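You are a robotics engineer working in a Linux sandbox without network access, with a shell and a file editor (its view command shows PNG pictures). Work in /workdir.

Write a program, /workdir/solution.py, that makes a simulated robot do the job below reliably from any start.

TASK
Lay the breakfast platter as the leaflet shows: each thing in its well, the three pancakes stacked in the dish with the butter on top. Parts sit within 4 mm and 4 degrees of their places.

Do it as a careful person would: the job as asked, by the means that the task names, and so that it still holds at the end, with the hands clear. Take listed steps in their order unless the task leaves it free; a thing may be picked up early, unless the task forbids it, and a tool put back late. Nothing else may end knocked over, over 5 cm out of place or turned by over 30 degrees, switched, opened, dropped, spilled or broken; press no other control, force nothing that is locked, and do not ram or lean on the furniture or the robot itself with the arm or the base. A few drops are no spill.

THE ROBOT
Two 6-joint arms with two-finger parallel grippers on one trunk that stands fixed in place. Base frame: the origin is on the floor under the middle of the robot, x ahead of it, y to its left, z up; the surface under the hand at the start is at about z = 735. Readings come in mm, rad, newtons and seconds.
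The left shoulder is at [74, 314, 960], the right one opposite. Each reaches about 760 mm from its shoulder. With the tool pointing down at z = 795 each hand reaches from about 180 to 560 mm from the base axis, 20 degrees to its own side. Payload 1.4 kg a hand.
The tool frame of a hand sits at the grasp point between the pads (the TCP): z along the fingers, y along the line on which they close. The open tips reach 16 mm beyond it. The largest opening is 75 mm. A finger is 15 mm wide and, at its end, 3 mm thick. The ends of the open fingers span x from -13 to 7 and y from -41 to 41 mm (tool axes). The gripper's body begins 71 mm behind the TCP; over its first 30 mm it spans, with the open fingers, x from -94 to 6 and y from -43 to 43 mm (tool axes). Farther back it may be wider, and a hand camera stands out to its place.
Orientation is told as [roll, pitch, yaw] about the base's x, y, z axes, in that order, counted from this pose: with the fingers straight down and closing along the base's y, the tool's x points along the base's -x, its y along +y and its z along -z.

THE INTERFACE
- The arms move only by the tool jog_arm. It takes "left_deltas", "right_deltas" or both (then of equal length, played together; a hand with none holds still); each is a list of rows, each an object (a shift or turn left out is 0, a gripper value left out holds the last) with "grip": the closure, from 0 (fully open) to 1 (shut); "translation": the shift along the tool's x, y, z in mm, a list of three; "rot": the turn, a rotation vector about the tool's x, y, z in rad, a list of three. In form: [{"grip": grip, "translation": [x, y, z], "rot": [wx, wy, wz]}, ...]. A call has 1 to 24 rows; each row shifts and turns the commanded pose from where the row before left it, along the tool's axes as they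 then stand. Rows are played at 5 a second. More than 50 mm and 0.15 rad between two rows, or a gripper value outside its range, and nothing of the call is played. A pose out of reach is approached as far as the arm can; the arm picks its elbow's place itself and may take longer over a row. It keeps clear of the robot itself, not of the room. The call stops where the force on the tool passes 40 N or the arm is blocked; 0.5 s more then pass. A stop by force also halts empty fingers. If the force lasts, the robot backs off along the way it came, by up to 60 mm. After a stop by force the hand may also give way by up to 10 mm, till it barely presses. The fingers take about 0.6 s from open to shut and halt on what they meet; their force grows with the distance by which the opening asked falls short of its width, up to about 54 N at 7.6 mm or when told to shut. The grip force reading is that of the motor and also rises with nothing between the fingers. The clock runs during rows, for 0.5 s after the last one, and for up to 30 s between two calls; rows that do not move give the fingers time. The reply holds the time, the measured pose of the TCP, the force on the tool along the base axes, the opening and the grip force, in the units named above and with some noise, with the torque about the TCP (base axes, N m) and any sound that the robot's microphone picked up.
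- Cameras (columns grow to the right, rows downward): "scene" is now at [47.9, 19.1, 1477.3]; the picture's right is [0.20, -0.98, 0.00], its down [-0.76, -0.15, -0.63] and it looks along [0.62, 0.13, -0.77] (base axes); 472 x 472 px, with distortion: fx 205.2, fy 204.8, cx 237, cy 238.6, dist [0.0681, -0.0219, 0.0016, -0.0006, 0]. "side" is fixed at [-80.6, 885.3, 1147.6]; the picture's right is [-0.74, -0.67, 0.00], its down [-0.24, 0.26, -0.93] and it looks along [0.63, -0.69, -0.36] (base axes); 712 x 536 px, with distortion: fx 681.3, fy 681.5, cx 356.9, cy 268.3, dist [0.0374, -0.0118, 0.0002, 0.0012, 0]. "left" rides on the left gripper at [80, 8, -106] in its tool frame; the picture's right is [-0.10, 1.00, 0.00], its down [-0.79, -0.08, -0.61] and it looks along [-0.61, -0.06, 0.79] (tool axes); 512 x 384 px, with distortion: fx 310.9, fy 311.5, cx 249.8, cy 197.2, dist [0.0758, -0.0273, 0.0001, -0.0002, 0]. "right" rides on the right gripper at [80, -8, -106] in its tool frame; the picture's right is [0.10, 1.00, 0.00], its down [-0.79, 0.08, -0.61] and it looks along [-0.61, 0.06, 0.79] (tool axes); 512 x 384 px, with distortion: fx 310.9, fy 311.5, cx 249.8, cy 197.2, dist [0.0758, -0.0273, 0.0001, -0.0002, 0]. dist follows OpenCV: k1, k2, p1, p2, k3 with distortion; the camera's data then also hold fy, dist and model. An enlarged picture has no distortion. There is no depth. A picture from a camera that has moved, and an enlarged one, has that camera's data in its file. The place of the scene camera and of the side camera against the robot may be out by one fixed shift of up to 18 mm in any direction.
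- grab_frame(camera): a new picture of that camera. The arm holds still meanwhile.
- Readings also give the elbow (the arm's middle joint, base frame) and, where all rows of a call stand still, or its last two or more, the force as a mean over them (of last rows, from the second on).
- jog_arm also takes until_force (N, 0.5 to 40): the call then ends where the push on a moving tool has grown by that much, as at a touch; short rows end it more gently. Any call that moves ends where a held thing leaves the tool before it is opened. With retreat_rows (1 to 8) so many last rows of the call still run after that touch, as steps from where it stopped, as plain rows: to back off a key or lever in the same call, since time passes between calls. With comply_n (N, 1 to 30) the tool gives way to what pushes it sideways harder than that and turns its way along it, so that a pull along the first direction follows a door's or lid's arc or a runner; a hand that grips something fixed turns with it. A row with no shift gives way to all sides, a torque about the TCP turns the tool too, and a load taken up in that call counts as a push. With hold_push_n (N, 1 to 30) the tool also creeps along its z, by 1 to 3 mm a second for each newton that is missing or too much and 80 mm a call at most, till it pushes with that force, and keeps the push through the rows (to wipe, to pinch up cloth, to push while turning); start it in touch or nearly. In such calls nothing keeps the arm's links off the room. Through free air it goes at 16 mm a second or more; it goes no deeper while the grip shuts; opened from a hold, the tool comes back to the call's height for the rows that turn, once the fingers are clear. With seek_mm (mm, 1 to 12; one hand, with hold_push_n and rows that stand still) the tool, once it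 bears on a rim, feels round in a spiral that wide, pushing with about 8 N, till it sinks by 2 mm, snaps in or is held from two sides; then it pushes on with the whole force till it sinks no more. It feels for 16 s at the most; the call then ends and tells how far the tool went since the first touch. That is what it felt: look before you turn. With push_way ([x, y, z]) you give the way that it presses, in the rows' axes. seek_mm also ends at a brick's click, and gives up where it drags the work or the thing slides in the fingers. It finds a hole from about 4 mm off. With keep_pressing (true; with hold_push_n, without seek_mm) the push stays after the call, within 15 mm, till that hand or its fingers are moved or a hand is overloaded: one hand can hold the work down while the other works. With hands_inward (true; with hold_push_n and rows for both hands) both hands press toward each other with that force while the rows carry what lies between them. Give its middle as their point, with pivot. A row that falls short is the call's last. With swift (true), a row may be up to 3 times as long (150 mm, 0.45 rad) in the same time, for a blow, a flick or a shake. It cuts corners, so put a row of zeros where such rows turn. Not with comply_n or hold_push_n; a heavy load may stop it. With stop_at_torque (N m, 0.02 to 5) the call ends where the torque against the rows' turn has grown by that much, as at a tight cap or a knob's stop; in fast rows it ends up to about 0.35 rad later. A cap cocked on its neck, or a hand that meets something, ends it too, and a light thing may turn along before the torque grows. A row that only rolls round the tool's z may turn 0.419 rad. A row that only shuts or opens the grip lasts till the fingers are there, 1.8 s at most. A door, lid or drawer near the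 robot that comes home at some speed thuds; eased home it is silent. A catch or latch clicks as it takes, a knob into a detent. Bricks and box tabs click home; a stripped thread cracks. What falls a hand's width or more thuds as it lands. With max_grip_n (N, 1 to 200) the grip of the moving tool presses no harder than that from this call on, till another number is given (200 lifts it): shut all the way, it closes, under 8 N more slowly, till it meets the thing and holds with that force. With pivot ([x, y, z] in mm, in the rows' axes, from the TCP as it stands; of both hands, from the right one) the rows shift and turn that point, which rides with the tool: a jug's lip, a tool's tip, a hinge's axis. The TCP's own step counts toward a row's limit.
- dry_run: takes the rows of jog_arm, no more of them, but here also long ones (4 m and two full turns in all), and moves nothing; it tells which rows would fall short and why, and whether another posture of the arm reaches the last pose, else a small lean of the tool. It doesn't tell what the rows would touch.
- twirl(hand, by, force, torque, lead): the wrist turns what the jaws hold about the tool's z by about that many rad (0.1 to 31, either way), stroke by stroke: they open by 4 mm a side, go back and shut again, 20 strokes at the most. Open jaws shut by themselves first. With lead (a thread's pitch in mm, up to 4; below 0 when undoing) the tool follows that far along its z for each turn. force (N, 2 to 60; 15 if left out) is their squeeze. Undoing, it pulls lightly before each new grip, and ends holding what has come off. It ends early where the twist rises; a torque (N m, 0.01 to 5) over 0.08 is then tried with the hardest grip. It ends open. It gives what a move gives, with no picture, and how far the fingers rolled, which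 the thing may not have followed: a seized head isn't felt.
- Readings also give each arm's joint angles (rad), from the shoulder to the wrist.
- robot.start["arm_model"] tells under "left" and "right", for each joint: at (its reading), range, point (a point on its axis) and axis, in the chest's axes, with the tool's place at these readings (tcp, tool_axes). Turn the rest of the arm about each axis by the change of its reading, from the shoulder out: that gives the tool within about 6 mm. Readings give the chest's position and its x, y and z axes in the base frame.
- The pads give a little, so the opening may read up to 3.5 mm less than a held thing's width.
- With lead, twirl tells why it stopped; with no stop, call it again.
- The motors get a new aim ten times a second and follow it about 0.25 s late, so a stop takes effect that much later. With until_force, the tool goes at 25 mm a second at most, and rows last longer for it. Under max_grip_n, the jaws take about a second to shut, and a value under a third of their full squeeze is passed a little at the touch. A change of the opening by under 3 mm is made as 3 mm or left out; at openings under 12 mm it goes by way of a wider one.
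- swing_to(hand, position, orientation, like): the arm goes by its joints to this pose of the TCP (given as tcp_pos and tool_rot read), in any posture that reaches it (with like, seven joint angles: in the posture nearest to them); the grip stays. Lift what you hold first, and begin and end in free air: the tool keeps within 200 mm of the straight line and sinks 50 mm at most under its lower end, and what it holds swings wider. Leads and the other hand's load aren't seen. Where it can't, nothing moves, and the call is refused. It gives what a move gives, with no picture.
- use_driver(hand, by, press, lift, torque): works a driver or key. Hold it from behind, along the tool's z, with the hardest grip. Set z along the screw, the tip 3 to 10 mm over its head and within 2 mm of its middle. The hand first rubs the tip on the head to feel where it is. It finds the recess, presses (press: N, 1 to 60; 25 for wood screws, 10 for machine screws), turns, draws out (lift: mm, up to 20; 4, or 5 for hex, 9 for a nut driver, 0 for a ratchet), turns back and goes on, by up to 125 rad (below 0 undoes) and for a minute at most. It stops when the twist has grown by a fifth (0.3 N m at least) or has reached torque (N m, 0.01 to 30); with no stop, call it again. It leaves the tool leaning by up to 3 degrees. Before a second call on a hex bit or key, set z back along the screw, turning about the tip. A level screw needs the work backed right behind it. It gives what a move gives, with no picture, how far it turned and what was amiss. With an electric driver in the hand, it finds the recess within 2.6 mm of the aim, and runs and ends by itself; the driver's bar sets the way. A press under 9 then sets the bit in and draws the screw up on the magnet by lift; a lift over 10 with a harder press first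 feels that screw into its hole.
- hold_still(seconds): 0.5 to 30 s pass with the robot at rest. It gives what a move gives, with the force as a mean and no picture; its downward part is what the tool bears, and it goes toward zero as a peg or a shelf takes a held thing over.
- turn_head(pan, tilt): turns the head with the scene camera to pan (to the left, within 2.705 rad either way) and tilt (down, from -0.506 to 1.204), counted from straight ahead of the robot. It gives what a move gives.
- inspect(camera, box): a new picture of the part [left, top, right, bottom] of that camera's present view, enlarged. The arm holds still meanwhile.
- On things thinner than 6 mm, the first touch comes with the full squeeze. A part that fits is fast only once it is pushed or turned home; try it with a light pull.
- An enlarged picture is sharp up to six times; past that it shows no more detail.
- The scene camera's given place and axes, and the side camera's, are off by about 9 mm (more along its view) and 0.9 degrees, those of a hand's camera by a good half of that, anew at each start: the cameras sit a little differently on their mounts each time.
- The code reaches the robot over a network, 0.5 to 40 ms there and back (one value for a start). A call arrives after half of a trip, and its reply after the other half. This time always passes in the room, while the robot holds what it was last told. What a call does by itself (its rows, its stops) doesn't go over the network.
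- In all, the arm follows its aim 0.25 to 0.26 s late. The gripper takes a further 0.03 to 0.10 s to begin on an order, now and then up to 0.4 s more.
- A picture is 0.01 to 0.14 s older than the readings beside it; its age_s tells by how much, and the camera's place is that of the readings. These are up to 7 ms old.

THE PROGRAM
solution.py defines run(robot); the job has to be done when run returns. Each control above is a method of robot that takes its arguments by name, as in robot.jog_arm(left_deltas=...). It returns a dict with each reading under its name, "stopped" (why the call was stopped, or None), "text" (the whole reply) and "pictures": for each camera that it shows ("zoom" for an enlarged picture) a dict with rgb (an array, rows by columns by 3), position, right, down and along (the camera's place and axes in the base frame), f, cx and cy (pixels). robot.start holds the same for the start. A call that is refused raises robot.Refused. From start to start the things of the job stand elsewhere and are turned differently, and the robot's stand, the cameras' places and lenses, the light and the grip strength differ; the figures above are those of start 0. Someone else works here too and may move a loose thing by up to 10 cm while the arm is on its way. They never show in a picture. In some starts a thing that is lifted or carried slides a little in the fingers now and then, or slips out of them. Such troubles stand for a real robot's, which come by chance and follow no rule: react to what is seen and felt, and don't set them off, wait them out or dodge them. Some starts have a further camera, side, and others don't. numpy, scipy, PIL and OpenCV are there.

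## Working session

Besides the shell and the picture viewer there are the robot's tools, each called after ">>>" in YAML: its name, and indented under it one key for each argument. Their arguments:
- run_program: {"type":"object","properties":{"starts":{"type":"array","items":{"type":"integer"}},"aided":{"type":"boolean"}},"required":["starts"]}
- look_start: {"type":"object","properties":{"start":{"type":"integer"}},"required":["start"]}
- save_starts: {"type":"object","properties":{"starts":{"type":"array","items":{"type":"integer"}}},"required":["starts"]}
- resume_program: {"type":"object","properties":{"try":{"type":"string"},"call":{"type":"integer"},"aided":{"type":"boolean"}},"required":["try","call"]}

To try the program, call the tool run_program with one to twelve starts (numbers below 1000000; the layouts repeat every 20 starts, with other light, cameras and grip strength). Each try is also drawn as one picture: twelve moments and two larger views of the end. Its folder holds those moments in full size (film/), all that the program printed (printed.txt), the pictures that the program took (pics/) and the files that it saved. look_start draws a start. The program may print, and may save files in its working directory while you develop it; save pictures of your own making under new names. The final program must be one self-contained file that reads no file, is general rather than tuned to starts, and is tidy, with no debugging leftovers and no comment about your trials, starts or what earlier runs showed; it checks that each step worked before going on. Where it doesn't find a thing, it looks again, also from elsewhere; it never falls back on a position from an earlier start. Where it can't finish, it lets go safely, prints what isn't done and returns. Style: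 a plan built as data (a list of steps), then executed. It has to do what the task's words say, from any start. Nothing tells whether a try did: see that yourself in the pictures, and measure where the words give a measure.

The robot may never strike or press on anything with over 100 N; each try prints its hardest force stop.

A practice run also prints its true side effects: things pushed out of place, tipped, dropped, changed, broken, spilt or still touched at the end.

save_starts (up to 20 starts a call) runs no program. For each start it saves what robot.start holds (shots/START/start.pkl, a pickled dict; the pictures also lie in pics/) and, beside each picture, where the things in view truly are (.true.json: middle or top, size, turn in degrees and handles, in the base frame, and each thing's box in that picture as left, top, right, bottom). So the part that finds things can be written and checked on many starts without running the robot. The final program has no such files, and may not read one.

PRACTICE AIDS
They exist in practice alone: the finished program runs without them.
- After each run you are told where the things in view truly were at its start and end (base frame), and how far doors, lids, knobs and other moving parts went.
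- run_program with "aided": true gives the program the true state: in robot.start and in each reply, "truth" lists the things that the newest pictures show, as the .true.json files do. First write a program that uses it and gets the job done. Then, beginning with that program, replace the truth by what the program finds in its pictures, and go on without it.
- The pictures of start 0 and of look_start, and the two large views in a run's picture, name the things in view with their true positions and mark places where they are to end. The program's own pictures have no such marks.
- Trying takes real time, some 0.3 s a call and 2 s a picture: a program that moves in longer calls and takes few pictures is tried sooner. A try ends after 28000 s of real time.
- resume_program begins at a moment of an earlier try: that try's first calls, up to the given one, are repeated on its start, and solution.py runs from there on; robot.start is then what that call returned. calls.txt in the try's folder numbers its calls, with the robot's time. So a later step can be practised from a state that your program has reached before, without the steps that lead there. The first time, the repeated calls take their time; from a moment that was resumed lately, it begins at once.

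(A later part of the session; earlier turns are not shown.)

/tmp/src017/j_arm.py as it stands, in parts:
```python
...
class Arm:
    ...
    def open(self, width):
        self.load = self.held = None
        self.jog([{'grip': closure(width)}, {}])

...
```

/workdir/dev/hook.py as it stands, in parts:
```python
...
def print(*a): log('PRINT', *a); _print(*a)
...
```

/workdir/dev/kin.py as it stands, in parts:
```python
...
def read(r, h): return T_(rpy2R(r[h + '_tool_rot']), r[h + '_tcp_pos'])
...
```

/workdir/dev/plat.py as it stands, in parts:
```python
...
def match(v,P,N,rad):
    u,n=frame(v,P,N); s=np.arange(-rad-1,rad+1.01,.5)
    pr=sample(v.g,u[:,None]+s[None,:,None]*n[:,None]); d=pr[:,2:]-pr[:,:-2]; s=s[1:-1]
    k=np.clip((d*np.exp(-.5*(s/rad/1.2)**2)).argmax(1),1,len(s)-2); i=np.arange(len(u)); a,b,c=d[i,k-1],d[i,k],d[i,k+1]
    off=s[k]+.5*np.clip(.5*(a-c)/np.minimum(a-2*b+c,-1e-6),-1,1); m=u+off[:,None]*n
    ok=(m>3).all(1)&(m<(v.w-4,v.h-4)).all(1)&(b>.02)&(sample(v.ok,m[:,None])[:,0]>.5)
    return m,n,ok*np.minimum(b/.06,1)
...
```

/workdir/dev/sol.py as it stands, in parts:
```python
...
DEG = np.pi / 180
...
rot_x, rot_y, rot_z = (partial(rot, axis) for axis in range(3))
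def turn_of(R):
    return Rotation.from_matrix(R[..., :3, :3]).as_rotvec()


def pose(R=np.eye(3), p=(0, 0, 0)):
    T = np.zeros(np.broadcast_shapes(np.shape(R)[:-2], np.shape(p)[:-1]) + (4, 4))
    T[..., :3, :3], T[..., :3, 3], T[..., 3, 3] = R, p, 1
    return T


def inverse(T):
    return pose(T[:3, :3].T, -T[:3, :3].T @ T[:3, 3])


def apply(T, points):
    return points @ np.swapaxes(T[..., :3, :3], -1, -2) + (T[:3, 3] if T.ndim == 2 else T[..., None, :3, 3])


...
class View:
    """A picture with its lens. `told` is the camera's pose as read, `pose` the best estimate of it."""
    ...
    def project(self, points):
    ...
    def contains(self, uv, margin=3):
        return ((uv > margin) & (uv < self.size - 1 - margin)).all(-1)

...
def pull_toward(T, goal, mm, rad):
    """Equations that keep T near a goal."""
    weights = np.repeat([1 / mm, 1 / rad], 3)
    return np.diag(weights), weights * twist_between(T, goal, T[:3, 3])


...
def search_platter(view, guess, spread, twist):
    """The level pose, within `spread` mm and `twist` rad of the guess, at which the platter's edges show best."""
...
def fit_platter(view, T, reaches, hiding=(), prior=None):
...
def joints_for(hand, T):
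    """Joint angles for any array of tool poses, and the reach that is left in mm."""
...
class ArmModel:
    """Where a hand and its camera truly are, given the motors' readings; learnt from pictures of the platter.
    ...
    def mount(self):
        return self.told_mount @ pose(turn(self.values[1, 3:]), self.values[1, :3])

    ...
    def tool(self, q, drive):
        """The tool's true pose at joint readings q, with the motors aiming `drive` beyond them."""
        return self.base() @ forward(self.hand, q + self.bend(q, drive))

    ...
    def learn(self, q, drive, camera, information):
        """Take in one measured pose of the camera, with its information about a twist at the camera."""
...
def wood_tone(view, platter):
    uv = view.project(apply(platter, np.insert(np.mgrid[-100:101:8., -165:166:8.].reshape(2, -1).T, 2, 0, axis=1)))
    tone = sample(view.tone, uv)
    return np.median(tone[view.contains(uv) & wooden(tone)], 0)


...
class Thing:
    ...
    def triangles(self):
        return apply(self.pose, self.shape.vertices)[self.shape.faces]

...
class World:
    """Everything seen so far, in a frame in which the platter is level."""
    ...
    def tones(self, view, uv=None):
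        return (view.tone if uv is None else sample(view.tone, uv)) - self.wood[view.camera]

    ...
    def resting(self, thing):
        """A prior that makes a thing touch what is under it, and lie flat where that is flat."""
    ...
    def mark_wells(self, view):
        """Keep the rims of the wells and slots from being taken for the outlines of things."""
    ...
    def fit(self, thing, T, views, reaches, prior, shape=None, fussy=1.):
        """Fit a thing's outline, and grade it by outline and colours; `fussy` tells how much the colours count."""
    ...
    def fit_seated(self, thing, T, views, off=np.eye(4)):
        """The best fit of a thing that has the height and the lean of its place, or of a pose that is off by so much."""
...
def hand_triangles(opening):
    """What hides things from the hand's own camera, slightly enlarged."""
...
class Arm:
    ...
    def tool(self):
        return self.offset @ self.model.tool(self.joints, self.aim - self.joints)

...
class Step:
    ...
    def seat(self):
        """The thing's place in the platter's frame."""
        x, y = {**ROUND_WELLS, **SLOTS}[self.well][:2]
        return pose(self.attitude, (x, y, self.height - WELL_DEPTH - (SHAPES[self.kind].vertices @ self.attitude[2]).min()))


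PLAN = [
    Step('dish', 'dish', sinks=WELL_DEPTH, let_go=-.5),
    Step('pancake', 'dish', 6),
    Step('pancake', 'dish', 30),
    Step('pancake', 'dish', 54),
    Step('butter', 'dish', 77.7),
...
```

```bash
cd /workdir/dev; sed -n 470,560p src/g_world.py; grep -n "def fit_edges" -B32 -A75 src/d_vision.py
```

```text
            starts = [start.pose for start in sorted(rough, key=lambda fit: -fit.merit)[:3]]
        best = best_of(fit(start, reaches=(2, 1.5, 1, 1)) for start in starts)
        best.pose = usual_way_up(thing.kind, best.pose)
        if not self.near_seat(thing, best.pose):
            return best
        leans = best.pose[2, :3] @ thing.seat[2, :3] < np.cos(6 * DEG)
        options = [(best, .14 if leans or len(views) > 1 else .35), (self.fit_seated(thing, best.pose, views), 0)]
        if thing.kind in RIVALS:
            options += [(self.fit_seated(thing, best.pose, views, off), .04 if len(views) > 1 else .15) for off in ON_SLOT_RIM]
        log('  options', *options)
        return max(options, key=lambda option: option[0].merit - option[1])[0]

    def confirms(self, thing, view):
        """Whether a picture shows a thing just where it is thought to be, or hides that spot."""
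        fit = self.fit(thing, thing.pose, [view], (4, 3, 2, 1.5, 1), lambda T: hold_level(T, thing.pose), fussy=.6)
        change = twist_between(thing.pose, fit.pose, thing.pose[:3, 3])
        log('confirm', thing, fit, change[:3], change[5] / DEG)
        still = np.linalg.norm(change[:3]) < 2.5 and abs(change[5]) < min(3 / thing.shape.radius, 2.5 * DEG)
        return fit.sight[0] < .3 or (fit.grade > .6 and still)

    def shows_gone(self, thing, view):
        """Whether a hand's picture shows that a thing has left the spot where it was measured."""
        self.mark_wells(view)
        fit = self.fit(thing, thing.pose, [view], (5, 3, 2, 1.5, 1), lambda T: hold_level(T, thing.pose), fussy=.4)
        log('last look', thing, fit, fit.colour, (fit.pose - thing.pose)[:3, 3])
        return fit.sight[0] > .3 and (fit.grade < .4 or np.linalg.norm((fit.pose - thing.pose)[:2, 3]) > 7)

    def turned_to_handle(self, cup, T, views):
        """A cup's pose, turned about its axis until its handle covers most blue beside its body."""
        angles = np.arange(-180, 180, 1.5) * DEG
        turned = T @ pose(rot_z(angles))
        loop = apply(turned, cup.shape.points[np.hypot(*cup.shape.points[:, :2].T) > 31][:60])
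        evidence = .05 * np.exp(-(angles / .2) ** 2) * (cup.pose is not None)
        for view in views:
            eye, body = view.pose[:3, 3], apply(T, SHAPES['bare cup'].vertices * 1.04)[SHAPES['bare cup'].faces]
            beside = view.sees(loop, view.blockers + self.hiding(eye, T[:3, 3], cup.shape.radius, cup))
            beside[beside] = unhidden(eye, loop[beside], [body], -100)
            tone = self.tones(view, view.project(loop))
            blue = likeness(tone, 'blue')
            blue /= blue + sum(likeness(tone, colour) for colour in ('wood', 'green', 'white')) + .01
            evidence += ((blue - .4) * beside).mean(1)
        return turned[cv2.GaussianBlur(evidence, (0, 0), 1).argmax()]

    def move_platter(self, T):
        """Take over a new level pose of the platter; what stands on it goes along."""
        T = pose(rot_z(heading(T)), (*T[:2, 3], PLATTER_TOP))
        for thing in self.others():
            if self.on_platter(thing.pose):
                thing.pose, thing.views = T @ inverse(self.platter) @ thing.pose, []
        self.platter = T
        self.level()

    def on_platter(self, T, margin=0.):
        return beyond_rectangle(apply(inverse(self.platter), T[:3, 3])[:2], PLATTER_HALF, 20) < margin
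120-    peak = np.pad((strength[:, 1:-1] >= strength[:, :-2]) & (strength[:, 1:-1] > strength[:, 2:]), ((0, 0), (1, 1)))
121-    merit = peak * np.sqrt(np.maximum(strength, 0)) * np.exp(-.5 * (s / span[:, None]) ** 2)
122-    i, k = np.arange(len(uv)), np.clip(merit.argmax(1), 1, s.shape[1] - 2)
123-    a, b, c = strength[i, k - 1], strength[i, k], strength[i, k + 1]
124-    offset = s[i, k] + pitch * np.clip(.5 * (a - c) / np.minimum(a - 2 * b + c, -1e-6), -1, 1)
125-    uv = uv + offset[:, None] * unit(step)
126-    found = (merit.max(1) > 0) & view.contains(uv)
127-    if view.taken is not None:
128-        found &= keyed | (sample(view.taken, uv) == 0)
129-    return across, offset / scale, np.maximum(b, 0) * found
130-
131-
132-def clearness(strength):
133-    return np.clip((strength - .012) / .04, 0, 1)
134-
135-
136-@dataclass
137-class Fit:
138-    pose: np.ndarray
139-    information: np.ndarray     # inverse covariance of a twist about the pose's origin
140-    match: list                 # for each view, the share of the edges in sight that were found
141-    sight: list                 # for each view, the share of the edges that are in sight
142-    closeness: float            # 1 if every edge lies exactly on the picture's
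143-    contrast: float             # how strong the picture's edges are where the model's lie
144-    colour: float = 0.          # of a thing: how well its colours agree, 0 to 1
145-    grade: float = 0.           # of a thing: outline and colours together, 0 to 1
146-
147-    @property
148-    def merit(self):
149-        return self.grade + .5 * self.closeness
150-
151-
152:def fit_edges(T, views, edges_of, reaches, prior=None):
153-    """Move T until the model's edges lie on those of the pictures.
154-
155-    edges_of(T, view, reach) gives (points, directions, keys, share in sight);
156-    prior(T) gives weighted rows (A, b) of further equations A x = b for the twist x.
157-    """
158-    shifts = np.zeros((len(views), 3))
159-    for reach in reaches:
160-        about, terms, sight = T[:3, 3], [], []
161-        for view, shift in zip(views, shifts):
162-            points, along, keys, share = edges_of(shifted(T, shift), view, reach)
163-            sight.append(share)
164-            if len(points) < 6:
165-                terms.append((np.zeros((1, 6)), np.zeros(1), np.zeros(1), np.ones(1)))
166-                continue
167-            across, offset, strength = find_edges(view, points, along, keys, reach)
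168-            J = np.c_[across, np.cross(points - shift - about, across)]
169-            terms.append((J, offset + across @ shift, strength, view.mm_per_pixel(points)))
170-        A, b = prior(T) if prior else (np.zeros((0, 6)), np.zeros(0))
171-        x = np.zeros(6)
172-        for softness in (1, .5, .3, .3):
173-            H, g, parts = A.T @ A + np.diag([.003] * 3 + [4.] * 3), A.T @ b, []
174-            for view, shift, (J, offset, strength, pixel) in zip(views, shifts, terms):
175-                miss = (offset - J @ x - J[:, :3] @ shift) / (softness * reach + .3 * pixel)
176-                weighted = J.T * (clearness(strength) / (1 + miss ** 2) ** 2 / (.3 + .1 * reach + pixel) ** 2)
177-                Hv, gv = weighted @ J, weighted @ offset
178-                K = np.linalg.inv(Hv[:3, :3] + np.eye(3) / view.slack ** 2 * (len(views) > 1 or prior is not None or 1e6))
179-                H, g = H + Hv - Hv[:, :3] @ K @ Hv[:3], g + gv - Hv[:, :3] @ K @ gv[:3]
180-                parts.append((K, Hv, gv))
181-            x = np.linalg.solve(H, g)
182-            shifts = np.array([K @ (gv[:3] - Hv[:3] @ x) for K, Hv, gv in parts])
183-        T = twisted(T, x, about)
184-    misses = [(np.abs(offset - J @ x - J[:, :3] @ shift) / (.45 + .7 * pixel), strength)
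185-              for shift, (J, offset, strength, pixel) in zip(shifts, terms)]
186-    match = [np.mean(clearness(strength) * (miss < 1)) for miss, strength in misses]
187-    closeness = np.mean([np.mean(clearness(strength) / (1 + 16 * miss ** 2)) for miss, strength in misses])
188-    contrast = np.mean([np.mean(np.sqrt(strength) * np.exp(-1.5 * miss ** 2)) for miss, strength in misses])
189-    return Fit(T, H, match, sight, closeness, contrast)
190-
191-
192-def best_of(fits):
193-    return max(fits, key=lambda fit: fit.merit)
194-
195-
196-def pull_toward(T, goal, mm, rad):
197-    """Equations that keep T near a goal."""
198-    weights = np.repeat([1 / mm, 1 / rad], 3)
199-    return np.diag(weights), weights * twist_between(T, goal, T[:3, 3])
200-
```

```bash
cd /workdir/dev; sed -n 560,612p ../runs/066_start208/calls.txt | cut -c1-220; grep -n "class ArmModel" -A50 src/f_kinematics.py | grep -n "def \|mount" ; cat ends.py | head -20
```

```text
560 1176.9 s jog_arm
561 1178.1 s jog_arm
562 1181.0 s jog_arm
563 1182.1 s jog_arm
564 1182.1 s grab_frame
565 1186.8 s jog_arm
566 1186.8 s grab_frame
567 1191.7 s jog_arm
568 1191.7 s grab_frame
569 1194.7 s jog_arm
570 1194.7 s grab_frame
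571 1196.5 s jog_arm
572 1198.0 s jog_arm
573 1199.5 s jog_arm
574 1201.1 s jog_arm
575 1202.6 s jog_arm
576 1205.1 s jog_arm
577 1205.8 s jog_arm
578 1207.8 s jog_arm
579 1211.1 s jog_arm
580 1211.1 s grab_frame
581 1213.9 s jog_arm
582 1213.9 s grab_frame
583 1216.3 s jog_arm
584 1217.8 s jog_arm
585 1219.3 s jog_arm
586 1220.9 s jog_arm
587 1222.4 s jog_arm
588 1224.3 s jog_arm
589 1226.2 s jog_arm
590 1227.4 s jog_arm
591 1230.2 s jog_arm
592 1231.4 s jog_arm
593 1231.4 s grab_frame
594 1235.9 s jog_arm
595 1235.9 s grab_frame
596 1240.7 s jog_arm
597 1240.7 s grab_frame
598 1248.3 s jog_arm
599 1252.0 s jog_arm
600 1252.0 s grab_frame
601 1257.8 s jog_arm
602 1259.3 s jog_arm
603 1259.4 s grab_frame
604 1261.1 s jog_arm
605 1262.7 s jog_arm
606 1264.6 s jog_arm
607 1265.3 s jog_arm
608 1267.2 s jog_arm
609 1271.5 s jog_arm
610 1271.5 s grab_frame
611 1274.1 s jog_arm
612 1275.6 s jog_arm
4:66-    The parameters are, six each: the base's pose, the camera's mounting, and for each joint
14:76-    def __init__(self, hand, mount):
15:77-        self.hand, self.told_mount, self.values, self.sightings = hand, mount, self.EXPECTED.copy(), []
17:79-    def base(self):
20:82-    def mount(self):
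21:83-        return self.told_mount @ pose(turn(self.values[1, 3:]), self.values[1, :3])
23:85-    def bend(self, q, drive=0.):
28:90-    def tool(self, q, drive):
32:94-    def readings_for(self, T, drive=0.):
37:99-    def learn(self, q, drive, camera, information):
43:105-        def misses(z):
45:107-            T = self.tool(q, drive) @ self.mount()
import sys,glob,json,numpy as np,cv2
from PIL import Image,ImageDraw
import sol as S
run=sys.argv[1]; tiles=[]
def view(p):
    j=json.load(open(p[:-4]+'.json')); j=dict(j,rgb=np.array(Image.open(p).convert('RGB')))
    for a,b in (('f','fx'),('along','looks_along')):
        if a not in j and b in j: j[a]=j[b]
    return S.View(j,'scene')
for d in sorted(glob.glob(f'/workdir/runs/{run}_start*')):
    ps=sorted(glob.glob(d+'/pics/*_zoom.png'),key=lambda p:int(p.split('/')[-1].split('_')[0]))[-6:]
    v=S.mosaic([view(p) for p in ps])
    T=S.search_platter(v,S.pose(p=(430,0,750.)),200,.26)
    c=v.project(T[:3,3]+(0,0,25)); w=int(205/v.mm_per_pixel(T[:3,3])); h=int(w*.66)
    im=Image.fromarray(v.rgb.clip(0,255).astype(np.uint8)).crop((int(c[0]-w),int(c[1]-h),int(c[0]+w),int(c[1]+h))).resize((480,317),Image.LANCZOS)
    ImageDraw.Draw(im).text((3,3),d.split('start')[1],fill='yellow'); tiles.append(im)
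n=3; sh=Image.new('RGB',(480*n,317*((len(tiles)+n-1)//n)))
for i,t in enumerate(tiles): sh.paste(t,(480*(i%n),317*(i//n)))
sh.save(f'/workdir/pics/ends{run}.png')
```

```bash
cd /workdir/dev; cat > nk0.py <<'E'
import sys,glob,json,numpy as np,cv2,pickle
from PIL import Image
from sol import *
TR={200:((465,125,0),(444,271,761)),201:((415,25,0),(394,169,761)),202:((413,66,0),(391,213,762)),203:((465,75,0),(444,221,762)),204:((365,75,0),(343,221,762)),205:((515,25,0),(493,170,761)),206:((465,-25,0),(446,120,762)),
207:((365,75,0),(343,222,761)),208:((465,75,0),(441,222,764)),209:((405.5,-32,-1),(385,113,761)),210:((365,-25,0),(345,120,762)),211:((469,118,2),(444,264,761)),212:((365,-25,0),(344,120,762)),213:((515,75,0),(494,221,761))}
def load(p,cam):
    return View(dict(json.load(open(p[:-4]+'.json')),rgb=np.array(Image.open(p).convert('RGB'))),cam)
MOUNT={h:pose(np.linalg.svd(np.array([[-.1*s,1,0],[-.79,-.08*s,-.61],[-.61,-.06*s,.79]]).T)[0]@np.linalg.svd(np.array([[-.1*s,1,0],[-.79,-.08*s,-.61],[-.61,-.06*s,.79]]).T)[2],(80,8*s,-106)) for h,s in (('left',1),('right',-1))}
if __name__=='__main__':
  out={}
  for d in sorted(glob.glob('/workdir/runs/06[56]_start*')):
    n=int(d[-3:]); (x,y,a),nap=TR[n]; P=pose(rot_z(a*DEG),(x,y,750.)); w=World(P); out[n]=[]
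    th=Thing('napkin',seat=PLAN[11].seat); w.things=[th]
    ps=sorted(glob.glob(d+'/pics/*t.png'),key=lambda p:int(p.split('/')[-1].split('_')[0]))[-44 if n==208 else -36:]
    for p in ps:
        h=p.split('_')[-1][:-4]; v=load(p,h)
        off=0 if h=='left' else -15
        if max(v.rgb[300,192+off].max(),v.rgb[300,318+off].max())<60: continue
        if not v.contains(v.project(np.array(nap,float)),30): continue
        f=fit_platter(v,search_platter(v,P,60,9*DEG),(8,6,5,4,3,2,1.5,1,.7))
        if f.match[0]<.55: continue
        v.pose=P@inverse(f.pose)@v.pose; w.wood[h]=wood_tone(v,P)
        v.blockers=[apply(v.pose@inverse(MOUNT[h]),hand_triangles(75))]; w.mark_wells(v); th.pose=P@th.seat
        s=w.fit_seated(th,th.pose,[v])
        if s.grade<.55: continue
        th.pose=s.pose
        f=fit_platter(v,P,(3,2,1.5,1,.7),v.blockers+[th.triangles()]); v.pose=P@inverse(f.pose)@v.pose
        out[n].append((p,h,v.pose,w.wood[h])); print(n,p[-13:],'%.2f %.2f'%(f.match[0],s.grade),flush=True)
  pickle.dump(out,open('nk.pkl','wb'))
E
time python nk0.py | awk '{printf "%s %s %s %s | ", $1,$2,$3,$4}'
```

```text
200 /675_left.png 0.72 0.68 | 200 /756_left.png 0.83 0.74 | 201 480_right.png 0.87 0.85 | 202 /616_left.png 0.80 0.71 | 202 /627_left.png 0.83 0.93 | 202 /725_left.png 0.79 0.71 | 209 539_right.png 0.80 0.85 | 210 529_right.png 0.66 0.60 | 210 651_right.png 0.79 0.96 | 212 603_right.png 0.74 0.76 | 
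real	0m26.316s
user	0m22.285s
sys	0m0.871s
```

```bash
cd /workdir/dev; cat > nk1.py <<'E'
from nk0 import *
P=pose(p=(465,75,750.)); w=World(P); th=Thing('napkin',seat=PLAN[11].seat); w.things=[th]; th.pose=P@th.seat
for n in (616,618,620,646,648,650,857,860):
    v=load(f'/workdir/runs/066_start208/pics/{n}_left.png','left')
    S=search_platter(v,P,60,9*DEG); bl=[apply(v.pose@inverse(MOUNT['left']),hand_triangles(75))]
    f=fit_platter(v,S,(8,6,5,4,3,2,1.5,1,.7),bl)
    print(n,v.rgb[300,192],v.rgb[300,318],v.project(th.pose[:3,3]).round(),f.match,(f.pose-P)[:3,3].round(1),(turn_of(f.pose)/DEG).round(1))
E
python nk1.py; cat replay.py; ls ../runs/06[23]*/calls.pkl
```

```text
616 [142 109  76] [154 120  82] [248. 126.] [np.float32(0.2548023)] [33.7 43.9  1.3] [-2.1  2.5 -2. ]
618 [178 176 169] [137 134 126] [254. 113.] [np.float32(0.41038445)] [-10.    4.7   1.7] [ 1.8  2.  -5.7]
620 [137 107  73] [114  82  56] [254. 146.] [np.float32(0.3379774)] [30.8 42.5 -1.4] [-2.9 -0.1 -2.7]
646 [85 74 64] [147 113  76] [253. 122.] [np.float32(0.34165713)] [29.2 41.9 -1.5] [-2.6 -0.1 -3. ]
648 [180 179 172] [134 133 126] [250. 112.] [np.float32(0.4511411)] [-2.6  2.3  2.8] [ 0.8 -1.3 -0.9]
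650 [145 112  77] [126  91  61] [257. 139.] [np.float32(0.2740363)] [31.1 42.8  1.8] [-2.   2.  -2.2]
857 [175 169 162] [170 162 152] [333. 174.] [np.float32(0.42829567)] [-40.8  -4.8   3.7] [-1.   0.6 -2.7]
860 [125 141 117] [137 153 128] [222. 173.] [np.float32(0.44398272)] [-15.5  -0.3  15.4] [-1.7  0.3 -0.5]
"""python replay.py RUNDIR [ncalls]: run the present code on the logged replies"""
import sys,pickle,cv2,os,glob
sys.path.insert(0,'/workdir')
class Stop(BaseException): pass
class Fake:
    class Refused(Exception): pass
    def __init__(s,d,n=10**9):
        s.start,s.calls=pickle.load(open(glob.glob(f'/workdir/runs/{d}*')[0]+'/calls.pkl','rb')); s.i=0; s.n=min(n,len(s.calls))
    def __getattr__(s,name):
        def call(**k):
            if s.i>=s.n: raise Stop()
            n,k0,r=s.calls[s.i]
            if n!=name: print('DIVERGED at',s.i,n,name); raise Stop()
            s.i+=1
            if 'refused' in r: raise s.Refused(r['refused'])
            return dict(r,pictures={c:dict(p,rgb=cv2.imdecode(p['rgb'],1)) for c,p in r['pictures'].items()})
        return call
def replay(d,n=10**9,own=True):
    """returns (module namespace, dict of frames' locals by function name)"""
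    src=open(glob.glob(f'/workdir/runs/{d}*')[0]+'/solution.py' if own else '/workdir/solution.py').read()
    import types; S=types.ModuleType('S'); sys.modules['S']=S; exec(compile(src,'S','exec'),S.__dict__); S.REPLAY=True; fr={}
    try: S.run(Fake(d,n))
    except Stop as e:
        tb=e.__traceback__
        while tb: fr[tb.tb_frame.f_code.co_name]=tb.tb_frame.f_locals; tb=tb.tb_next
    return S,fr
if __name__=='__main__':
    S,fr=replay(sys.argv[1],int(sys.argv[2]) if len(sys.argv)>2 else 10**9,False); print('\n'.join(S.LINES))
../runs/062_start160/calls.pkl
../runs/062_start164/calls.pkl
../runs/062_start165/calls.pkl
../runs/062_start167/calls.pkl
../runs/062_start169/calls.pkl
../runs/062_start171/calls.pkl
../runs/063_start180/calls.pkl
../runs/063_start181/calls.pkl
../runs/063_start182/calls.pkl
../runs/063_start186/calls.pkl
../runs/063_start193/calls.pkl
../runs/063_start194/calls.pkl
```

```bash
cd /workdir/dev; python - <<'E'
s=open('nk0.py').read()
s=s[:s.index("if __name__")]+'''
if __name__=='__main__':
  out={}
  for d in sorted(glob.glob('/workdir/runs/06[56]_start*'))[int(sys.argv[1])::2]:
    n=int(d[-3:]); (x,y,a),nap=TR[n]; P=pose(rot_z(a*DEG),(x,y,750.)); w=World(P); out[n]=[]
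    th=Thing('napkin',seat=PLAN[11].seat); w.things=[th]
    rest=[Thing(s.kind,P@s.seat).triangles() for s in PLAN[:12]]
    ps=sorted(glob.glob(d+'/pics/*t.png'),key=lambda p:int(p.split('/')[-1].split('_')[0]))
    M={}
    for h in ('left','right'):
        M[h]=m=ArmModel(h,MOUNT[h]); tones=[]
        for p in [p for p in ps if h in p and '/000_' not in p][:10]:
            v=load(p,h); q=joints_for(h,v.told@inverse(MOUNT[h]))[0]; v.pose=m.tool(q,0*q)@m.mount()
            f=fit_platter(v,search_platter(v,P,60,9*DEG),(8,6,5,4,3,2,1.5,1,.7))
            if f.match[0]<.75: continue
            tones.append(wood_tone(v,f.pose)); lever=np.eye(6); lever[:3,3:]=np.cross(np.eye(3),v.pose[:3,3]-f.pose[:3,3])
            m.learn(q,0*q,P@inverse(f.pose)@v.pose,lever.T@f.information@lever)
        w.wood[h]=np.median(tones,0)
    for p in ps[-48 if n==208 else -40:]:
        h=p.split('_')[-1][:-4]; v=load(p,h); m=M[h]
        off=0 if h=='left' else -15
        if max(v.rgb[300,192+off].max(),v.rgb[300,318+off].max())<70: continue
        q=joints_for(h,v.told@inverse(MOUNT[h]))[0]; v.pose=m.tool(q,0*q)@m.mount()
        if not v.contains(v.project(np.array(nap,float)),60): continue
        bl=[apply(m.tool(q,0*q),hand_triangles(75))]
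        f=fit_platter(v,P,(6,5,4,3,2,1.5,1,.7),bl+rest,lambda T:pull_toward(T,P,2.5,.3*DEG))
        if f.match[0]<.5: continue
        C=P@inverse(f.pose); v.pose=C@v.pose
        v.blockers=[apply(C,bl[0])]; w.mark_wells(v); th.pose=P@th.seat
        s=w.fit_seated(th,th.pose,[v])
        if s.grade<.55: continue
        out[n].append((p,h,v.pose,w.wood[h],v.blockers)); print(n,p[-13:],'%.2f %.2f'%(f.match[0],s.grade),flush=True)
  pickle.dump(out,open(f'nk{sys.argv[1]}.pkl','wb'))
'''
open('nk0.py','w').write(s)
E
export OMP_NUM_THREADS=1 OPENBLAS_NUM_THREADS=1; time (python nk0.py 0 >a0.txt & python nk0.py 1 > a1.txt; wait); cat a0.txt a1.txt | awk '{printf "%s %s %s %s | ", $1,$2,$3,$4}'
```

```text
200 /675_left.png 0.82 0.67 | 200 /686_left.png 0.73 0.98 | 200 714_right.png 0.86 1.00 | 200 /744_left.png 0.70 0.90 | 200 /747_left.png 0.76 0.95 | 200 /756_left.png 0.92 0.78 | 202 /627_left.png 0.91 0.92 | 202 /629_left.png 0.76 0.95 | 202 /725_left.png 0.83 0.72 | 202 /730_left.png 0.77 0.89 | 204 /544_left.png 0.92 0.96 | 204 646_right.png 0.58 1.00 | 204 649_right.png 0.68 0.65 | 206 572_right.png 0.64 0.78 | 206 575_right.png 0.93 0.88 | 206 /664_left.png 0.71 0.82 | 206 /666_left.png 0.78 0.97 | 208 /587_left.png 0.67 0.64 | 208 /589_left.png 0.96 0.78 | 208 /592_left.png 0.82 0.73 | 208 /616_left.png 0.97 0.74 | 208 /620_left.png 0.96 0.80 | 208 /622_left.png 0.87 0.77 | 208 /646_left.png 0.97 0.76 | 208 /648_left.png 0.67 0.75 | 208 /650_left.png 0.95 0.80 | 208 /857_left.png 0.81 0.81 | 208 /860_left.png 0.67 0.82 | 210 529_right.png 0.96 0.97 | 210 651_right.png 0.92 0.95 | 210 654_right.png 0.84 0.94 | 210 656_right.png 0.96 0.91 | 212 544_right.png 0.81 0.77 | 212 603_right.png 0.80 0.71 | 212 /608_left.png 0.85 0.75 | 201 480_right.png 0.97 0.85 | 201 547_right.png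 0.56 0.96 | 201 /552_left.png 0.90 0.81 | 201 /556_left.png 0.93 0.92 | 203 /599_left.png 0.71 0.95 | 203 /601_left.png 0.65 0.93 | 203 676_right.png 0.61 0.88 | 205 /661_left.png 0.91 0.89 | 205 /663_left.png 0.64 0.96 | 205 /738_left.png 0.67 0.87 | 205 /741_left.png 0.58 0.96 | 207 620_right.png 0.74 0.58 | 207 /760_left.png 0.56 0.90 | 207 /765_left.png 0.94 0.96 | 207 /784_left.png 0.90 0.85 | 207 /786_left.png 0.80 0.78 | 209 539_right.png 0.93 0.90 | 209 597_right.png 0.73 0.94 | 209 /602_left.png 0.85 0.90 | 209 /606_left.png 0.82 0.77 | 211 /554_left.png 0.80 0.96 | 211 /556_left.png 0.70 0.97 | 211 610_right.png 0.80 0.90 | 211 /646_left.png 0.73 0.79 | 211 /649_left.png 0.62 0.94 | 213 /680_left.png 0.73 0.98 | 213 /765_left.png 0.71 0.76 | 
real	0m28.264s
user	0m48.422s
sys	0m0.891s
```

```bash
cd /workdir/dev; cat > nk2.py <<'E'
from nk0 import *
np.set_printoptions(precision=1,suppress=True,linewidth=200)
D=pickle.load(open(f'nk{sys.argv[1]}.pkl','rb'))
for n,L in D.items():
    (x,y,a),nap=TR[n]; P=pose(rot_z(a*DEG),(x,y,750.)); w=World(P); th=Thing('napkin',seat=PLAN[11].seat); w.things=[th]; place=P@th.seat
    vs=[]
    for p,h,T,wood,bl in L:
        v=load(p,h); v.pose,v.blockers,v.slack=T,bl,.5; w.wood[h]=wood; w.mark_wells(v); v.name=p.split('/')[-1][:3]; vs.append(v)
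    print(n,'true',np.array(nap)-place[:3,3])
    def ds(f): 
        ax=f.pose[:3,2]@P[:3,:3]; ax*=np.sign(ax[0])
        return '%s y%.1f t%.1f m%.2f'%((f.pose-place)[:3,3],ax[1]/DEG,ax[2]/DEG,f.merit)
    for views in [vs[i:i+2] for i in range(len(vs)-1)]+([vs[6:9]] if n==208 else []):
        th.pose=place; s=w.fit_seated(th,place,views)
        fr=w.fit(th,s.pose,views,(5,3,2,2,1.5,1,1),w.resting(th),fussy=.4)
        r=[w.fit_seated(th,s.pose,views,inverse(th.seat)@pose(rot_y(side*2.7*DEG)@th.seat[:3,:3],th.seat[:3,3]+(-3.5*side,0,2.5))) for side in (1,-1)]
        print('  ',views[0].name,len(views),'seat',ds(s),'| free',ds(fr),'| rim',' '.join('%.1f %+.2f'%((f.pose-place)[0,3],f.merit-s.merit) for f in r))
E
export OMP_NUM_THREADS=1 OPENBLAS_NUM_THREADS=1; time (python nk2.py 0 >a0.txt & python nk2.py 1 > a1.txt; wait); cat a0.txt a1.txt
```

```text
200 true [-1.   0.  -0.3]
   675 2 seat [-1.7 -0.7  0.2] y-0.4 t-0.0 m1.05 | free [-1.8 -0.5  0.6] y-0.7 t-0.2 m1.06 | rim -2.1 -0.21 -1.1 -0.18
   686 2 seat [-1.5 -1.9 -0.1] y-0.5 t-0.0 m1.30 | free [-1.5 -1.8 -0.1] y-0.5 t-0.1 m1.33 | rim -2.2 -0.42 -0.7 -0.53
   714 2 seat [-0.6  0.5 -0.2] y-0.1 t-0.1 m1.08 | free [-0.   0.5 -0.6] y-0.0 t-0.4 m1.10 | rim -2.2 -0.32 -2.2 -0.32
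   744 2 seat [-0.7  0.2  0.1] y-0.0 t-0.0 m1.21 | free [-0.7  0.2  0.3] y-0.0 t-0.1 m1.21 | rim -0.9 -0.33 -0.2 -0.31
   747 2 seat [-1.   0.1  0. ] y-0.0 t0.0 m1.14 | free [-0.9  0.1  0.2] y-0.0 t0.2 m1.15 | rim -1.3 -0.22 -0.4 -0.15
202 true [-2.   1.   0.7]
   627 2 seat [-1.8  0.4  0.6] y0.4 t-0.1 m1.23 | free [-2.   0.7  1.7] y0.2 t-0.1 m1.20 | rim -2.5 -0.13 -1.8 -0.24
   629 2 seat [-1.8  0.1  0.6] y0.5 t0.0 m1.14 | free [-2.1  0.5  1.6] y0.0 t-0.2 m1.14 | rim -2.3 -0.16 -1.5 -0.22
   725 2 seat [-0.5  1.6  0. ] y0.5 t-0.0 m1.04 | free [-1.2  1.1  0.7] y0.7 t-0.5 m1.06 | rim -3.2 -0.15 -2.3 -0.12
204 true [-2.   0.   0.7]
   544 2 seat [-1.8  0.1  0.4] y0.1 t-0.0 m1.12 | free [-1.5 -0.   1.4] y0.1 t0.2 m1.16 | rim -1.9 -0.11 -1.0 -0.10
   646 2 seat [-1.3  0.5  0.3] y0.1 t-0.0 m1.07 | free [-1.3  0.2  1. ] y0.0 t0.0 m1.07 | rim -1.8 +0.00 -0.8 -0.04
206 true [ 1.  -1.   0.7]
   572 2 seat [ 1.8 -1.8  0.1] y0.0 t0.0 m1.00 | free [ 1.7 -1.9  0.4] y0.0 t-0.0 m1.01 | rim 0.7 -0.18 1.7 -0.17
   575 2 seat [ 1.5 -1.7 -0.1] y0.4 t-0.0 m1.01 | free [ 1.6 -1.7 -0.1] y0.5 t-0.2 m1.04 | rim 0.4 -0.27 1.5 -0.26
   664 2 seat [ 1.1 -1.7  0.4] y0.5 t0.0 m1.06 | free [ 1.  -1.7  0.7] y0.6 t0.1 m1.08 | rim 1.5 -0.10 1.9 -0.16
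208 true [-4.   1.   2.7]
   587 2 seat [-3.2 -0.   0.5] y-0.4 t-0.0 m0.82 | free [-3.3  0.2  3. ] y-0.5 t-2.2 m1.04 | rim -3.2 +0.13 -2.1 -0.01
   589 2 seat [-0.7  0.   0.2] y-0.4 t-0.0 m1.02 | free [-1.1 -0.   0.4] y-0.6 t-1.7 m1.13 | rim -2.2 +0.02 -1.7 -0.09
   592 2 seat [-2.9  0.5  0.2] y-0.2 t0.0 m0.92 | free [-3.8  0.6  2. ] y-0.2 t-0.7 m0.91 | rim -4.1 +0.00 -2.9 +0.01
   616 2 seat [-3.3  0.8  0.1] y0.0 t-0.0 m1.03 | free [-4.1  0.9  0.9] y-0.0 t-2.3 m1.13 | rim -4.8 +0.03 -3.9 -0.06
   620 2 seat [-3.1  0.7  0.1] y0.0 t-0.0 m1.03 | free [-3.7  0.8  0.7] y-0.1 t-2.0 m1.11 | rim -4.6 +0.01 -4.1 -0.12
   622 2 seat [-2.4  0.5  0.1] y-0.1 t-0.0 m1.00 | free [-2.5  0.6 -0.1] y-0.2 t-1.9 m1.08 | rim -4.0 +0.00 -3.4 -0.08
   646 2 seat [-3.9  0.2  0.5] y-0.2 t-0.0 m0.90 | free [-4.1  0.5  2.5] y-0.4 t-2.3 m1.04 | rim -4.2 +0.08 -3.4 -0.07
   648 2 seat [-4.   0.2  0.5] y-0.2 t-0.0 m0.92 | free [-4.1  0.5  2.5] y-0.3 t-2.2 m1.09 | rim -4.2 +0.08 -3.3 -0.09
   650 2 seat [-1.9  1.   0.2] y-0.3 t-0.0 m1.03 | free [-2.9  0.9  1.2] y-0.3 t-2.0 m1.16 | rim -3.7 +0.07 -2.7 -0.05
   857 2 seat [-3.8  0.8  0.5] y0.5 t-0.1 m0.87 | free [-4.   0.8  2.3] y0.1 t-1.9 m1.23 | rim -4.1 +0.34 -3.5 +0.06
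   646 3 seat [-3.3  0.4  0.6] y-0.2 t-0.1 m0.94 | free [-4.   0.5  2.4] y-0.3 t-2.3 m1.05 | rim -4.0 +0.05 -3.1 -0.09
210 true [ 0.  -1.   0.7]
   529 2 seat [ 0.3 -0.5  0.2] y0.3 t-0.0 m1.23 | free [ 0.3 -0.6  0.4] y0.4 t-0.2 m1.29 | rim 0.0 -0.24 0.1 -0.30
   651 2 seat [ 0.3 -0.   0.2] y0.8 t-0.0 m1.22 | free [ 0.2 -0.5  0.5] y0.5 t-0.1 m1.28 | rim -0.3 -0.28 0.5 -0.24
   654 2 seat [ 0.4 -0.2  0.3] y0.7 t0.0 m1.23 | free [ 0.3 -0.5  0.9] y0.7 t-0.0 m1.27 | rim -0.4 -0.34 0.6 -0.19
212 true [-1.  -1.   0.7]
   544 2 seat [-0.   0.4  0.2] y-0.6 t0.0 m0.93 | free [-2.2 -0.5  3.7] y-0.4 t-1.1 m1.11 | rim -1.0 +0.05 -0.5 +0.02
   603 2 seat [-0.6 -0.1  0.3] y-0.6 t-0.0 m0.97 | free [-0.5 -0.1  0.9] y-0.5 t0.1 m1.02 | rim -0.7 -0.12 0.3 -0.16
201 true [-1.  -2.  -0.3]
   480 2 seat [-0.6 -1.5  0.5] y-0.2 t-0.0 m1.14 | free [-0.9 -2.2  1.5] y0.3 t-0.6 m1.20 | rim -1.2 -0.11 -0.1 -0.15
   547 2 seat [-0.8 -1.5  0.4] y-0.0 t-0.0 m1.15 | free [-0.7 -1.6  1. ] y0.1 t-0.0 m1.13 | rim -1.1 -0.29 -0.2 -0.28
   552 2 seat [-1.1 -1.5  0.2] y0.1 t0.0 m1.17 | free [-1.1 -1.5  0.5] y0.1 t0.2 m1.16 | rim -1.0 -0.42 -0.2 -0.37
203 true [-1.   0.   0.7]
   599 2 seat [-0.6 -0.   0.7] y0.0 t-0.0 m1.10 | free [-0.9  0.1  1.6] y-0.1 t-0.3 m1.26 | rim -1.2 -0.12 -0.6 -0.14
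   601 2 seat [-0.6 -0.3  0.8] y0.0 t-0.1 m1.13 | free [-0.7 -0.4  1.4] y0.1 t-0.5 m1.18 | rim -0.7 -0.14 -0.7 -0.17
205 true [-2.  -1.  -0.3]
   661 2 seat [-1.9 -0.9  0.3] y0.2 t0.0 m1.20 | free [-2.  -0.6  0.9] y0.2 t0.0 m1.18 | rim -2.7 -0.14 -1.7 -0.21
   663 2 seat [-2.2 -0.9  0.4] y0.1 t0.0 m1.15 | free [-2.4 -0.5  1. ] y-0.2 t-0.1 m1.15 | rim -2.7 -0.23 -1.4 -0.32
   738 2 seat [-1.8 -1.  -0. ] y1.0 t0.0 m1.04 | free [-1.9 -0.7  0.2] y0.8 t-0.0 m1.10 | rim -2.7 -0.29 -1.5 -0.28
207 true [-2.   1.  -0.3]
   620 2 seat [-1.   1.3  0.2] y-0.2 t0.0 m1.00 | free [-1.5  1.   1.3] y-0.1 t-0.4 m1.11 | rim -1.8 -0.06 -1.9 +0.06
   760 2 seat [-0.2  1.3 -0. ] y-0.2 t-0.0 m1.11 | free [-0.5  1.1  0.2] y-0.2 t-0.0 m1.14 | rim -2.5 -0.17 -2.0 -0.00
   765 2 seat [-0.9  0.2  0. ] y-0.9 t0.0 m1.10 | free [-0.8  1.1  1.9] y-1.1 t6.0 m1.16 | rim -2.8 -0.14 -2.2 +0.07
   784 2 seat [-1.4  1.4  0.1] y0.3 t0.0 m1.04 | free [-1.2  1.8  0.6] y0.8 t0.6 m1.04 | rim -1.4 -0.27 -1.6 -0.21
209 true [-3.1 -1.3 -0.3]
   539 2 seat [-1.6 -0.1  0.1] y0.1 t-0.0 m1.21 | free [-1.6 -0.2  0.2] y0.2 t-0.1 m1.23 | rim -1.5 -0.17 -1.6 -0.21
   597 2 seat [-1.8 -1.3  0.4] y-0.1 t-0.0 m1.07 | free [-1.7 -1.2  0.9] y-0.3 t-0.5 m1.05 | rim -1.5 -0.09 -1.4 -0.34
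   602 2 seat [-1.8 -1.5  0.5] y0.3 t0.0 m1.10 | free [-1.8 -1.4  0.9] y0.2 t0.1 m1.13 | rim -2.0 -0.15 -1.8 -0.31
211 true [ 0.1  0.8 -0.3]
   554 2 seat [-0.8  0.5  0.3] y-0.2 t-0.0 m1.29 | free [-0.9  0.7  0.7] y-0.2 t-0.1 m1.27 | rim -1.5 -0.26 -0.9 -0.31
   556 2 seat [-0.8 -1.  -0.2] y-0.3 t-0.0 m1.20 | free [-0.8 -1.  -0.3] y-0.2 t0.0 m1.18 | rim -1.5 -0.37 -0.0 -0.36
   610 2 seat [ 0.4  1.1 -0.4] y-0.4 t-0.1 m1.02 | free [ 0.4  1.  -0.4] y-0.2 t-0.8 m1.07 | rim -0.5 -0.16 -1.2 -0.33
   646 2 seat [-0.4  0.8  0.1] y-0.1 t-0.0 m1.17 | free [-0.3  0.7  0.3] y-0.0 t-0.0 m1.20 | rim -0.5 -0.25 1.0 -0.26
213 true [-1.   0.  -0.3]
   680 2 seat [-1.3 -0.3  0.5] y-0.4 t-0.0 m1.14 | free [-1.4 -0.2  1. ] y-0.4 t-0.1 m1.16 | rim -1.5 -0.28 -1.2 -0.32
real	0m9.695s
user	0m14.716s
sys	0m0.449s
```

```bash
cd /workdir/dev; for f in ../runs/0[456]*/log.txt; do awk -v n=$(basename $(dirname $f)) '/pick /{on=($3=="napkin" && $5=="True"); s=""} on&&/held napkin/{sub(/.* s[0-9.]+ /,""); s=s" H"$0} on&&/ down /{sub(/.*down/,""); s=s" D"$0} on&&/error napkin/{sub(/.*napkin/,""); print n, s, " E"$0; on=0}' $f; done | sed -E 's/\] \[[^]]*\]/]/g; s/ +/ /g' | cut -c1-200
```

```text
062_start164 H[-0.9 0.9 -0.3] H[-0. 0.1 -0.1] D [ 1.5 -1.1 -1.3] 5.00 E [-1.6 0.4 0.7] 0.37
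062_start169 H[ 0. 0.3 -0.5] H[ 0.1 -0. -0.5] D [ 0.1 0.6 -2.3] 5.00 E [-0.2 -0. 0.6] 0.03
063_start180 H[ 0.2 0.4 -0.7] H[ 0.6 0.1 -0.7] D [ 1.9 -0.5 -0.6] 5.00 E [-2.2 -0.1 0.8] 0.47
063_start181 H[ 0.2 0.4 -0. ] H[ 0.1 0. -0.1] D [ 0.8 1.2 -1. ] 5.00 E [-0.8 -0.8 -0.1] 0.73
063_start182 H[0.6 0.4 0. ] H[ 0. 0.1 -0.1] D [ 0.9 -0.3 -0.9] 5.00 E [-1.8 0.4 0.6] 0.22
063_start186 H[ 0.4 -0.4 0.2] H[ 0.2 -0. 0.1] D [ 0.5 1.1 -1.2] 5.00 E [-0.1 -1.7 -0.1] 0.04
063_start193 H[-1.2 0.3 -0.1] H[-0.2 0. 0.2] D [-6.1 1.3 -4.8] 5.00 D [-1.5 0.6 -2.8] 5.00 E [ 2.6 -0.8 3.2] 2.16
063_start193 H[-0.9 0.4 -0.2] H[-0. 0.1 -0.1] D [ 1.3 -0.8 -1.4] 5.00 E [-2.1 -0. 0.4] 0.23
```

```bash
cd /workdir/dev; for k in dish napkin; do grep -h -B1 "measure $k" ../runs/06[234]*/log.txt | grep options | sed -E 's/ +/ /g; s/ s[0-9.,]+//g; s/ m[0-9.,]+//g' | cut -c1-150 | head -40; done
```

```text
[91] options p[420.3 119.2 758.8] z[-0.01 -0.01 1. ] g0.96 0.35 p[421.8 120.4 758.6] z[-0. -0. 1.] g0.97 0
[95] options p[421.4 120.2 758.9] z[0. 0. 1.] g0.93 0.14 p[421.4 120.2 758.8] z[0. 0. 1.] g0.93 0
[93] options p[317.5 77.7 758.2] z[-0. 0.01 1. ] g0.93 0.35 p[317.4 77.8 758.5] z[-0. 0. 1.] g0.93 0
[98] options p[317.5 77.8 758.6] z[ 0. -0. 1.] g0.93 0.14 p[317.6 77.8 758.6] z[ 0. -0. 1.] g0.94 0
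[93] options p[466.5 15.5 758.7] z[-0. 0. 1.] g0.98 0.35 p[466.4 15.4 758.6] z[-0. 0. 1.] g0.97 0
[97] options p[466.5 15.3 758.7] z[-0. -0. 1.] g0.96 0.14 p[466.5 15.4 758.6] z[-0. -0. 1.] g0.96 0
[99] options p[326.2 67.3 758.6] z[-0. 0. 1.] g0.96 0.35 p[326.2 67.2 758.6] z[-0. 0. 1.] g0.97 0
[102] options p[326. 67.3 758.7] z[-0. 0. 1.] g0.97 0.14 p[326.1 67.3 758.7] z[-0. 0. 1.] g0.97 0
[88] options p[357.9 -26. 759. ] z[0. 0. 1.] g0.92 0.35 p[357.8 -26.2 758.7] z[-0. 0. 1.] g0.95 0
[92] options p[357.6 -26.3 758.8] z[-0. 0. 1.] g0.97 0.14 p[357.6 -26.3 758.7] z[-0. 0. 1.] g0.97 0
[117] options p[442.1 123.2 758.9] z[ 0.01 -0.01 1. ] g0.96 0.35 p[442.1 123.3 758.7] z[ 0. -0. 1.] g0.96 0
[120] options p[441.8 123.4 758.8] z[-0. 0. 1.] g0.96 0.14 p[441.9 123.4 758.7] z[-0. 0. 1.] g0.97 0
[107] options p[430.2 135. 759. ] z[0. 0. 1.] g0.93 0.14 p[430.2 134.9 758.8] z[0. 0. 1.] g0.91 0
[91] options p[366.7 8.5 759.1] z[-0. 0. 1.] g0.96 0.35 p[366.8 8.3 758.7] z[0. 0. 1.] g0.95 0
[95] options p[366.6 8.3 758.9] z[-0. -0. 1.] g0.95 0.14 p[366.6 8.3 758.7] z[-0. -0. 1.] g0.96 0
[92] options p[348.7 86.9 758.7] z[-0. 0. 1.] g0.98 0.35 p[348.7 86.9 758.6] z[-0. 0. 1.] g0.99 0
[96] options p[348.7 87. 758.9] z[0. 0. 1.] g0.98 0.14 p[348.7 87. 758.7] z[0. 0. 1.] g0.98 0
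[100] options p[429. -15.2 758.5] z[-0. 0.01 1. ] g0.96 0.35 p[429. -15.1 758.6] z[-0. 0. 1.] g0.99 0
[104] options p[429. -15.3 758.9] z[ 0. -0. 1.] g0.96 0.14 p[428.9 -15.4 758.7] z[ 0. -0. 1.] g0.97 0
[96] options p[471.7 92.8 759.2] z[-0. -0.01 1. ] g0.94 0.35 p[473.2 93.8 758.6] z[-0. 0. 1.] g0.98 0
[100] options p[473. 93.9 758.8] z[0. 0. 1.] g0.92 0.14 p[473. 93.9 758.7] z[0. 0. 1.] g0.91 0
[92] options p[334.1 12.6 758.6] z[-0. 0. 1.] g0.97 0.35 p[334.1 12.6 758.6] z[-0. 0. 1.] g0.96 0
[97] options p[334. 12.5 759. ] z[ 0. -0.01 1. ] g0.94 0.14 p[334. 12.5 758.7] z[ 0. -0. 1.] g0.95 0
[120] options p[348.1 86.8 758.6] z[-0. 0. 1.] g0.95 0.35 p[348.1 86.8 758.7] z[-0. 0. 1.] g0.96 0
[123] options p[348. 86.9 758.9] z[0. 0. 1.] g0.96 0.14 p[348. 86.9 758.8] z[0. 0. 1.] g0.97 0
[89] options p[429. -15.3 758.6] z[-0. 0.01 1. ] g0.95 0.35 p[429. -15.2 758.6] z[-0. 0. 1.] g0.95 0
[93] options p[429. -15.4 758.9] z[ 0. -0. 1.] g0.98 0.14 p[429. -15.4 758.7] z[ 0. -0. 1.] g0.97 0
[100] options p[472.2 94. 758.4] z[0. 0.01 1. ] g0.90 0.35 p[472.1 93.4 758.5] z[0. 0. 1.] g0.92 0
[103] options p[471.9 93.6 758.6] z[-0. 0. 1.] g0.89 0.14 p[471.9 93.5 758.6] z[-0. 0. 1.] g0.91 0
[555] options p[335. 223.7 764.3] z[ 1. 0.01 -0.01] g0.94 0.35 p[337.4 223.6 761.4] z[1. 0.01 0. ] g0.94 0
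[558] options p[336. 223.4 762.8] z[1. 0.01 0. ] g0.90 0.14 p[336. 223.3 762. ] z[1. 0.01 0. ] g0.90 0
[614] options p[487.5 160.5 761.6] z[ 1. -0. 0.] g0.96 0.14 p[487.5 160.3 761.4] z[ 1. -0. 0.] g0.97 0
[617] options p[487.6 160.6 761.5] z[ 1. -0. -0.] g0.90 0.14 p[487.6 160.6 761.4] z[ 1. -0. -0.] g0.88 0
[513] options p[345.9 213.8 762.4] z[1. 0.01 0. ] g0.98 0.14 p[345.9 212.9 761.8] z[ 1. 0.01 -0. ] g0.96 0
[515] options p[345.9 213.9 762.5] z[1. 0. 0.] g0.94 0.14 p[345.7 213.5 761.8] z[ 1. 0. -0.] g0.96 0
[524] options p[376.5 118.8 765.6] z[ 1. -0. -0.02] g0.93 0.35 p[380.3 119.2 761.4] z[ 1. -0.01 0. ] g0.82 0
[527] options p[379.4 118.7 762.5] z[ 1. -0. -0.] g0.91 0.14 p[379.5 119.6 761.9] z[ 1. -0.01 0. ] g0.86 0
[671] options p[458.3 267.8 762.3] z[ 1. 0.03 -0. ] g0.94 0.14 p[458.3 267.6 761.7] z[ 1. 0.03 -0. ] g0.89 0
[675] options p[458. 268.5 762.3] z[ 1. 0.03 -0. ] g0.93 0.14 p[457.9 268.3 761.7] z[1. 0.03 0. ] g0.88 0
[663] options p[447.6 282.1 764.5] z[ 1. -0.01 -0.02] g0.94 0.35 p[451. 282. 761.4] z[ 1. -0. -0.] g0.86 0
[665] options p[449.4 282. 762.6] z[ 1. -0.01 -0. ] g0.93 0.14 p[449.4 281.5 762.1] z[ 1. -0. 0.] g0.91 0
[493] options p[381.6 153.1 765. ] z[ 1. 0. -0.02] g0.98 0.35 p[387. 153.1 761.4] z[ 1. 0. -0.] g0.97 0
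[496] options p[386.2 153.4 761.5] z[ 1. -0.01 -0.01] g0.94 0.14 p[386.2 153.7 761.2] z[ 1. -0.02 -0. ] g0.95 0
[979] options p[364.8 232.9 765.5] z[ 1. 0.01 -0.02] g1.00 0.35 p[367.6 233. 761.5] z[1. 0. 0.] g0.93 0
[982] options p[366.8 232.5 762.7] z[ 1. 0.01 -0. ] g0.92 0.14 p[366.7 232.5 761.9] z[1. 0.01 0. ] g0.88 0
[793] options p[445.8 129.3 764.2] z[ 1. 0.01 -0.01] g0.96 0.35 p[450.3 129.4 761.5] z[1. 0. 0.] g0.95 0
[796] options p[449.5 129. 761.1] z[ 1. 0.01 -0. ] g0.89 0.14 p[449.5 128.8 761.2] z[ 1. 0.01 -0. ] g0.89 0
[735] options p[489. 239.1 766.2] z[1. 0.01 0.03] g0.91 0.35 p[495.8 239.4 761.4] z[ 1. 0.01 -0. ] g0.62 0
[737] options p[493.6 238.8 764.5] z[1. 0.01 0.04] g0.92 0.14 p[493.4 238.3 761.9] z[ 1. -0. -0.] g0.68 0
[740] options p[493.7 239. 764.7] z[1. 0.01 0.04] g0.91 0.14 p[494. 238.5 762.1] z[ 1. -0. -0.] g0.66 0
[760] options p[487.6 239.7 764.4] z[ 1. 0.01 -0.03] g0.95 0.35 p[489.4 239.7 761.5] z[ 1. 0.01 -0. ] g0.94 0
[763] options p[488.8 239.6 761.8] z[ 1. 0.01 -0. ] g0.95 0.14 p[488.8 239.5 761.7] z[1. 0.01 0. ] g0.96 0
[556] options p[352.6 158.4 761.6] z[ 1. 0.01 -0. ] g0.88 0.14 p[352.6 158.7 761.3] z[ 1. 0.01 -0. ] g0.90 0
[561] options p[356.7 161.7 766. ] z[1. 0.05 0.03] g0.84 0.35 p[352.1 153.6 761.4] z[ 1. -0. -0.] g0.84 0
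[564] options p[353. 156.5 761.9] z[ 1. 0. -0.] g0.86 0.14 p[353. 156.3 762. ] z[ 1. -0. 0.] g0.85 0
```

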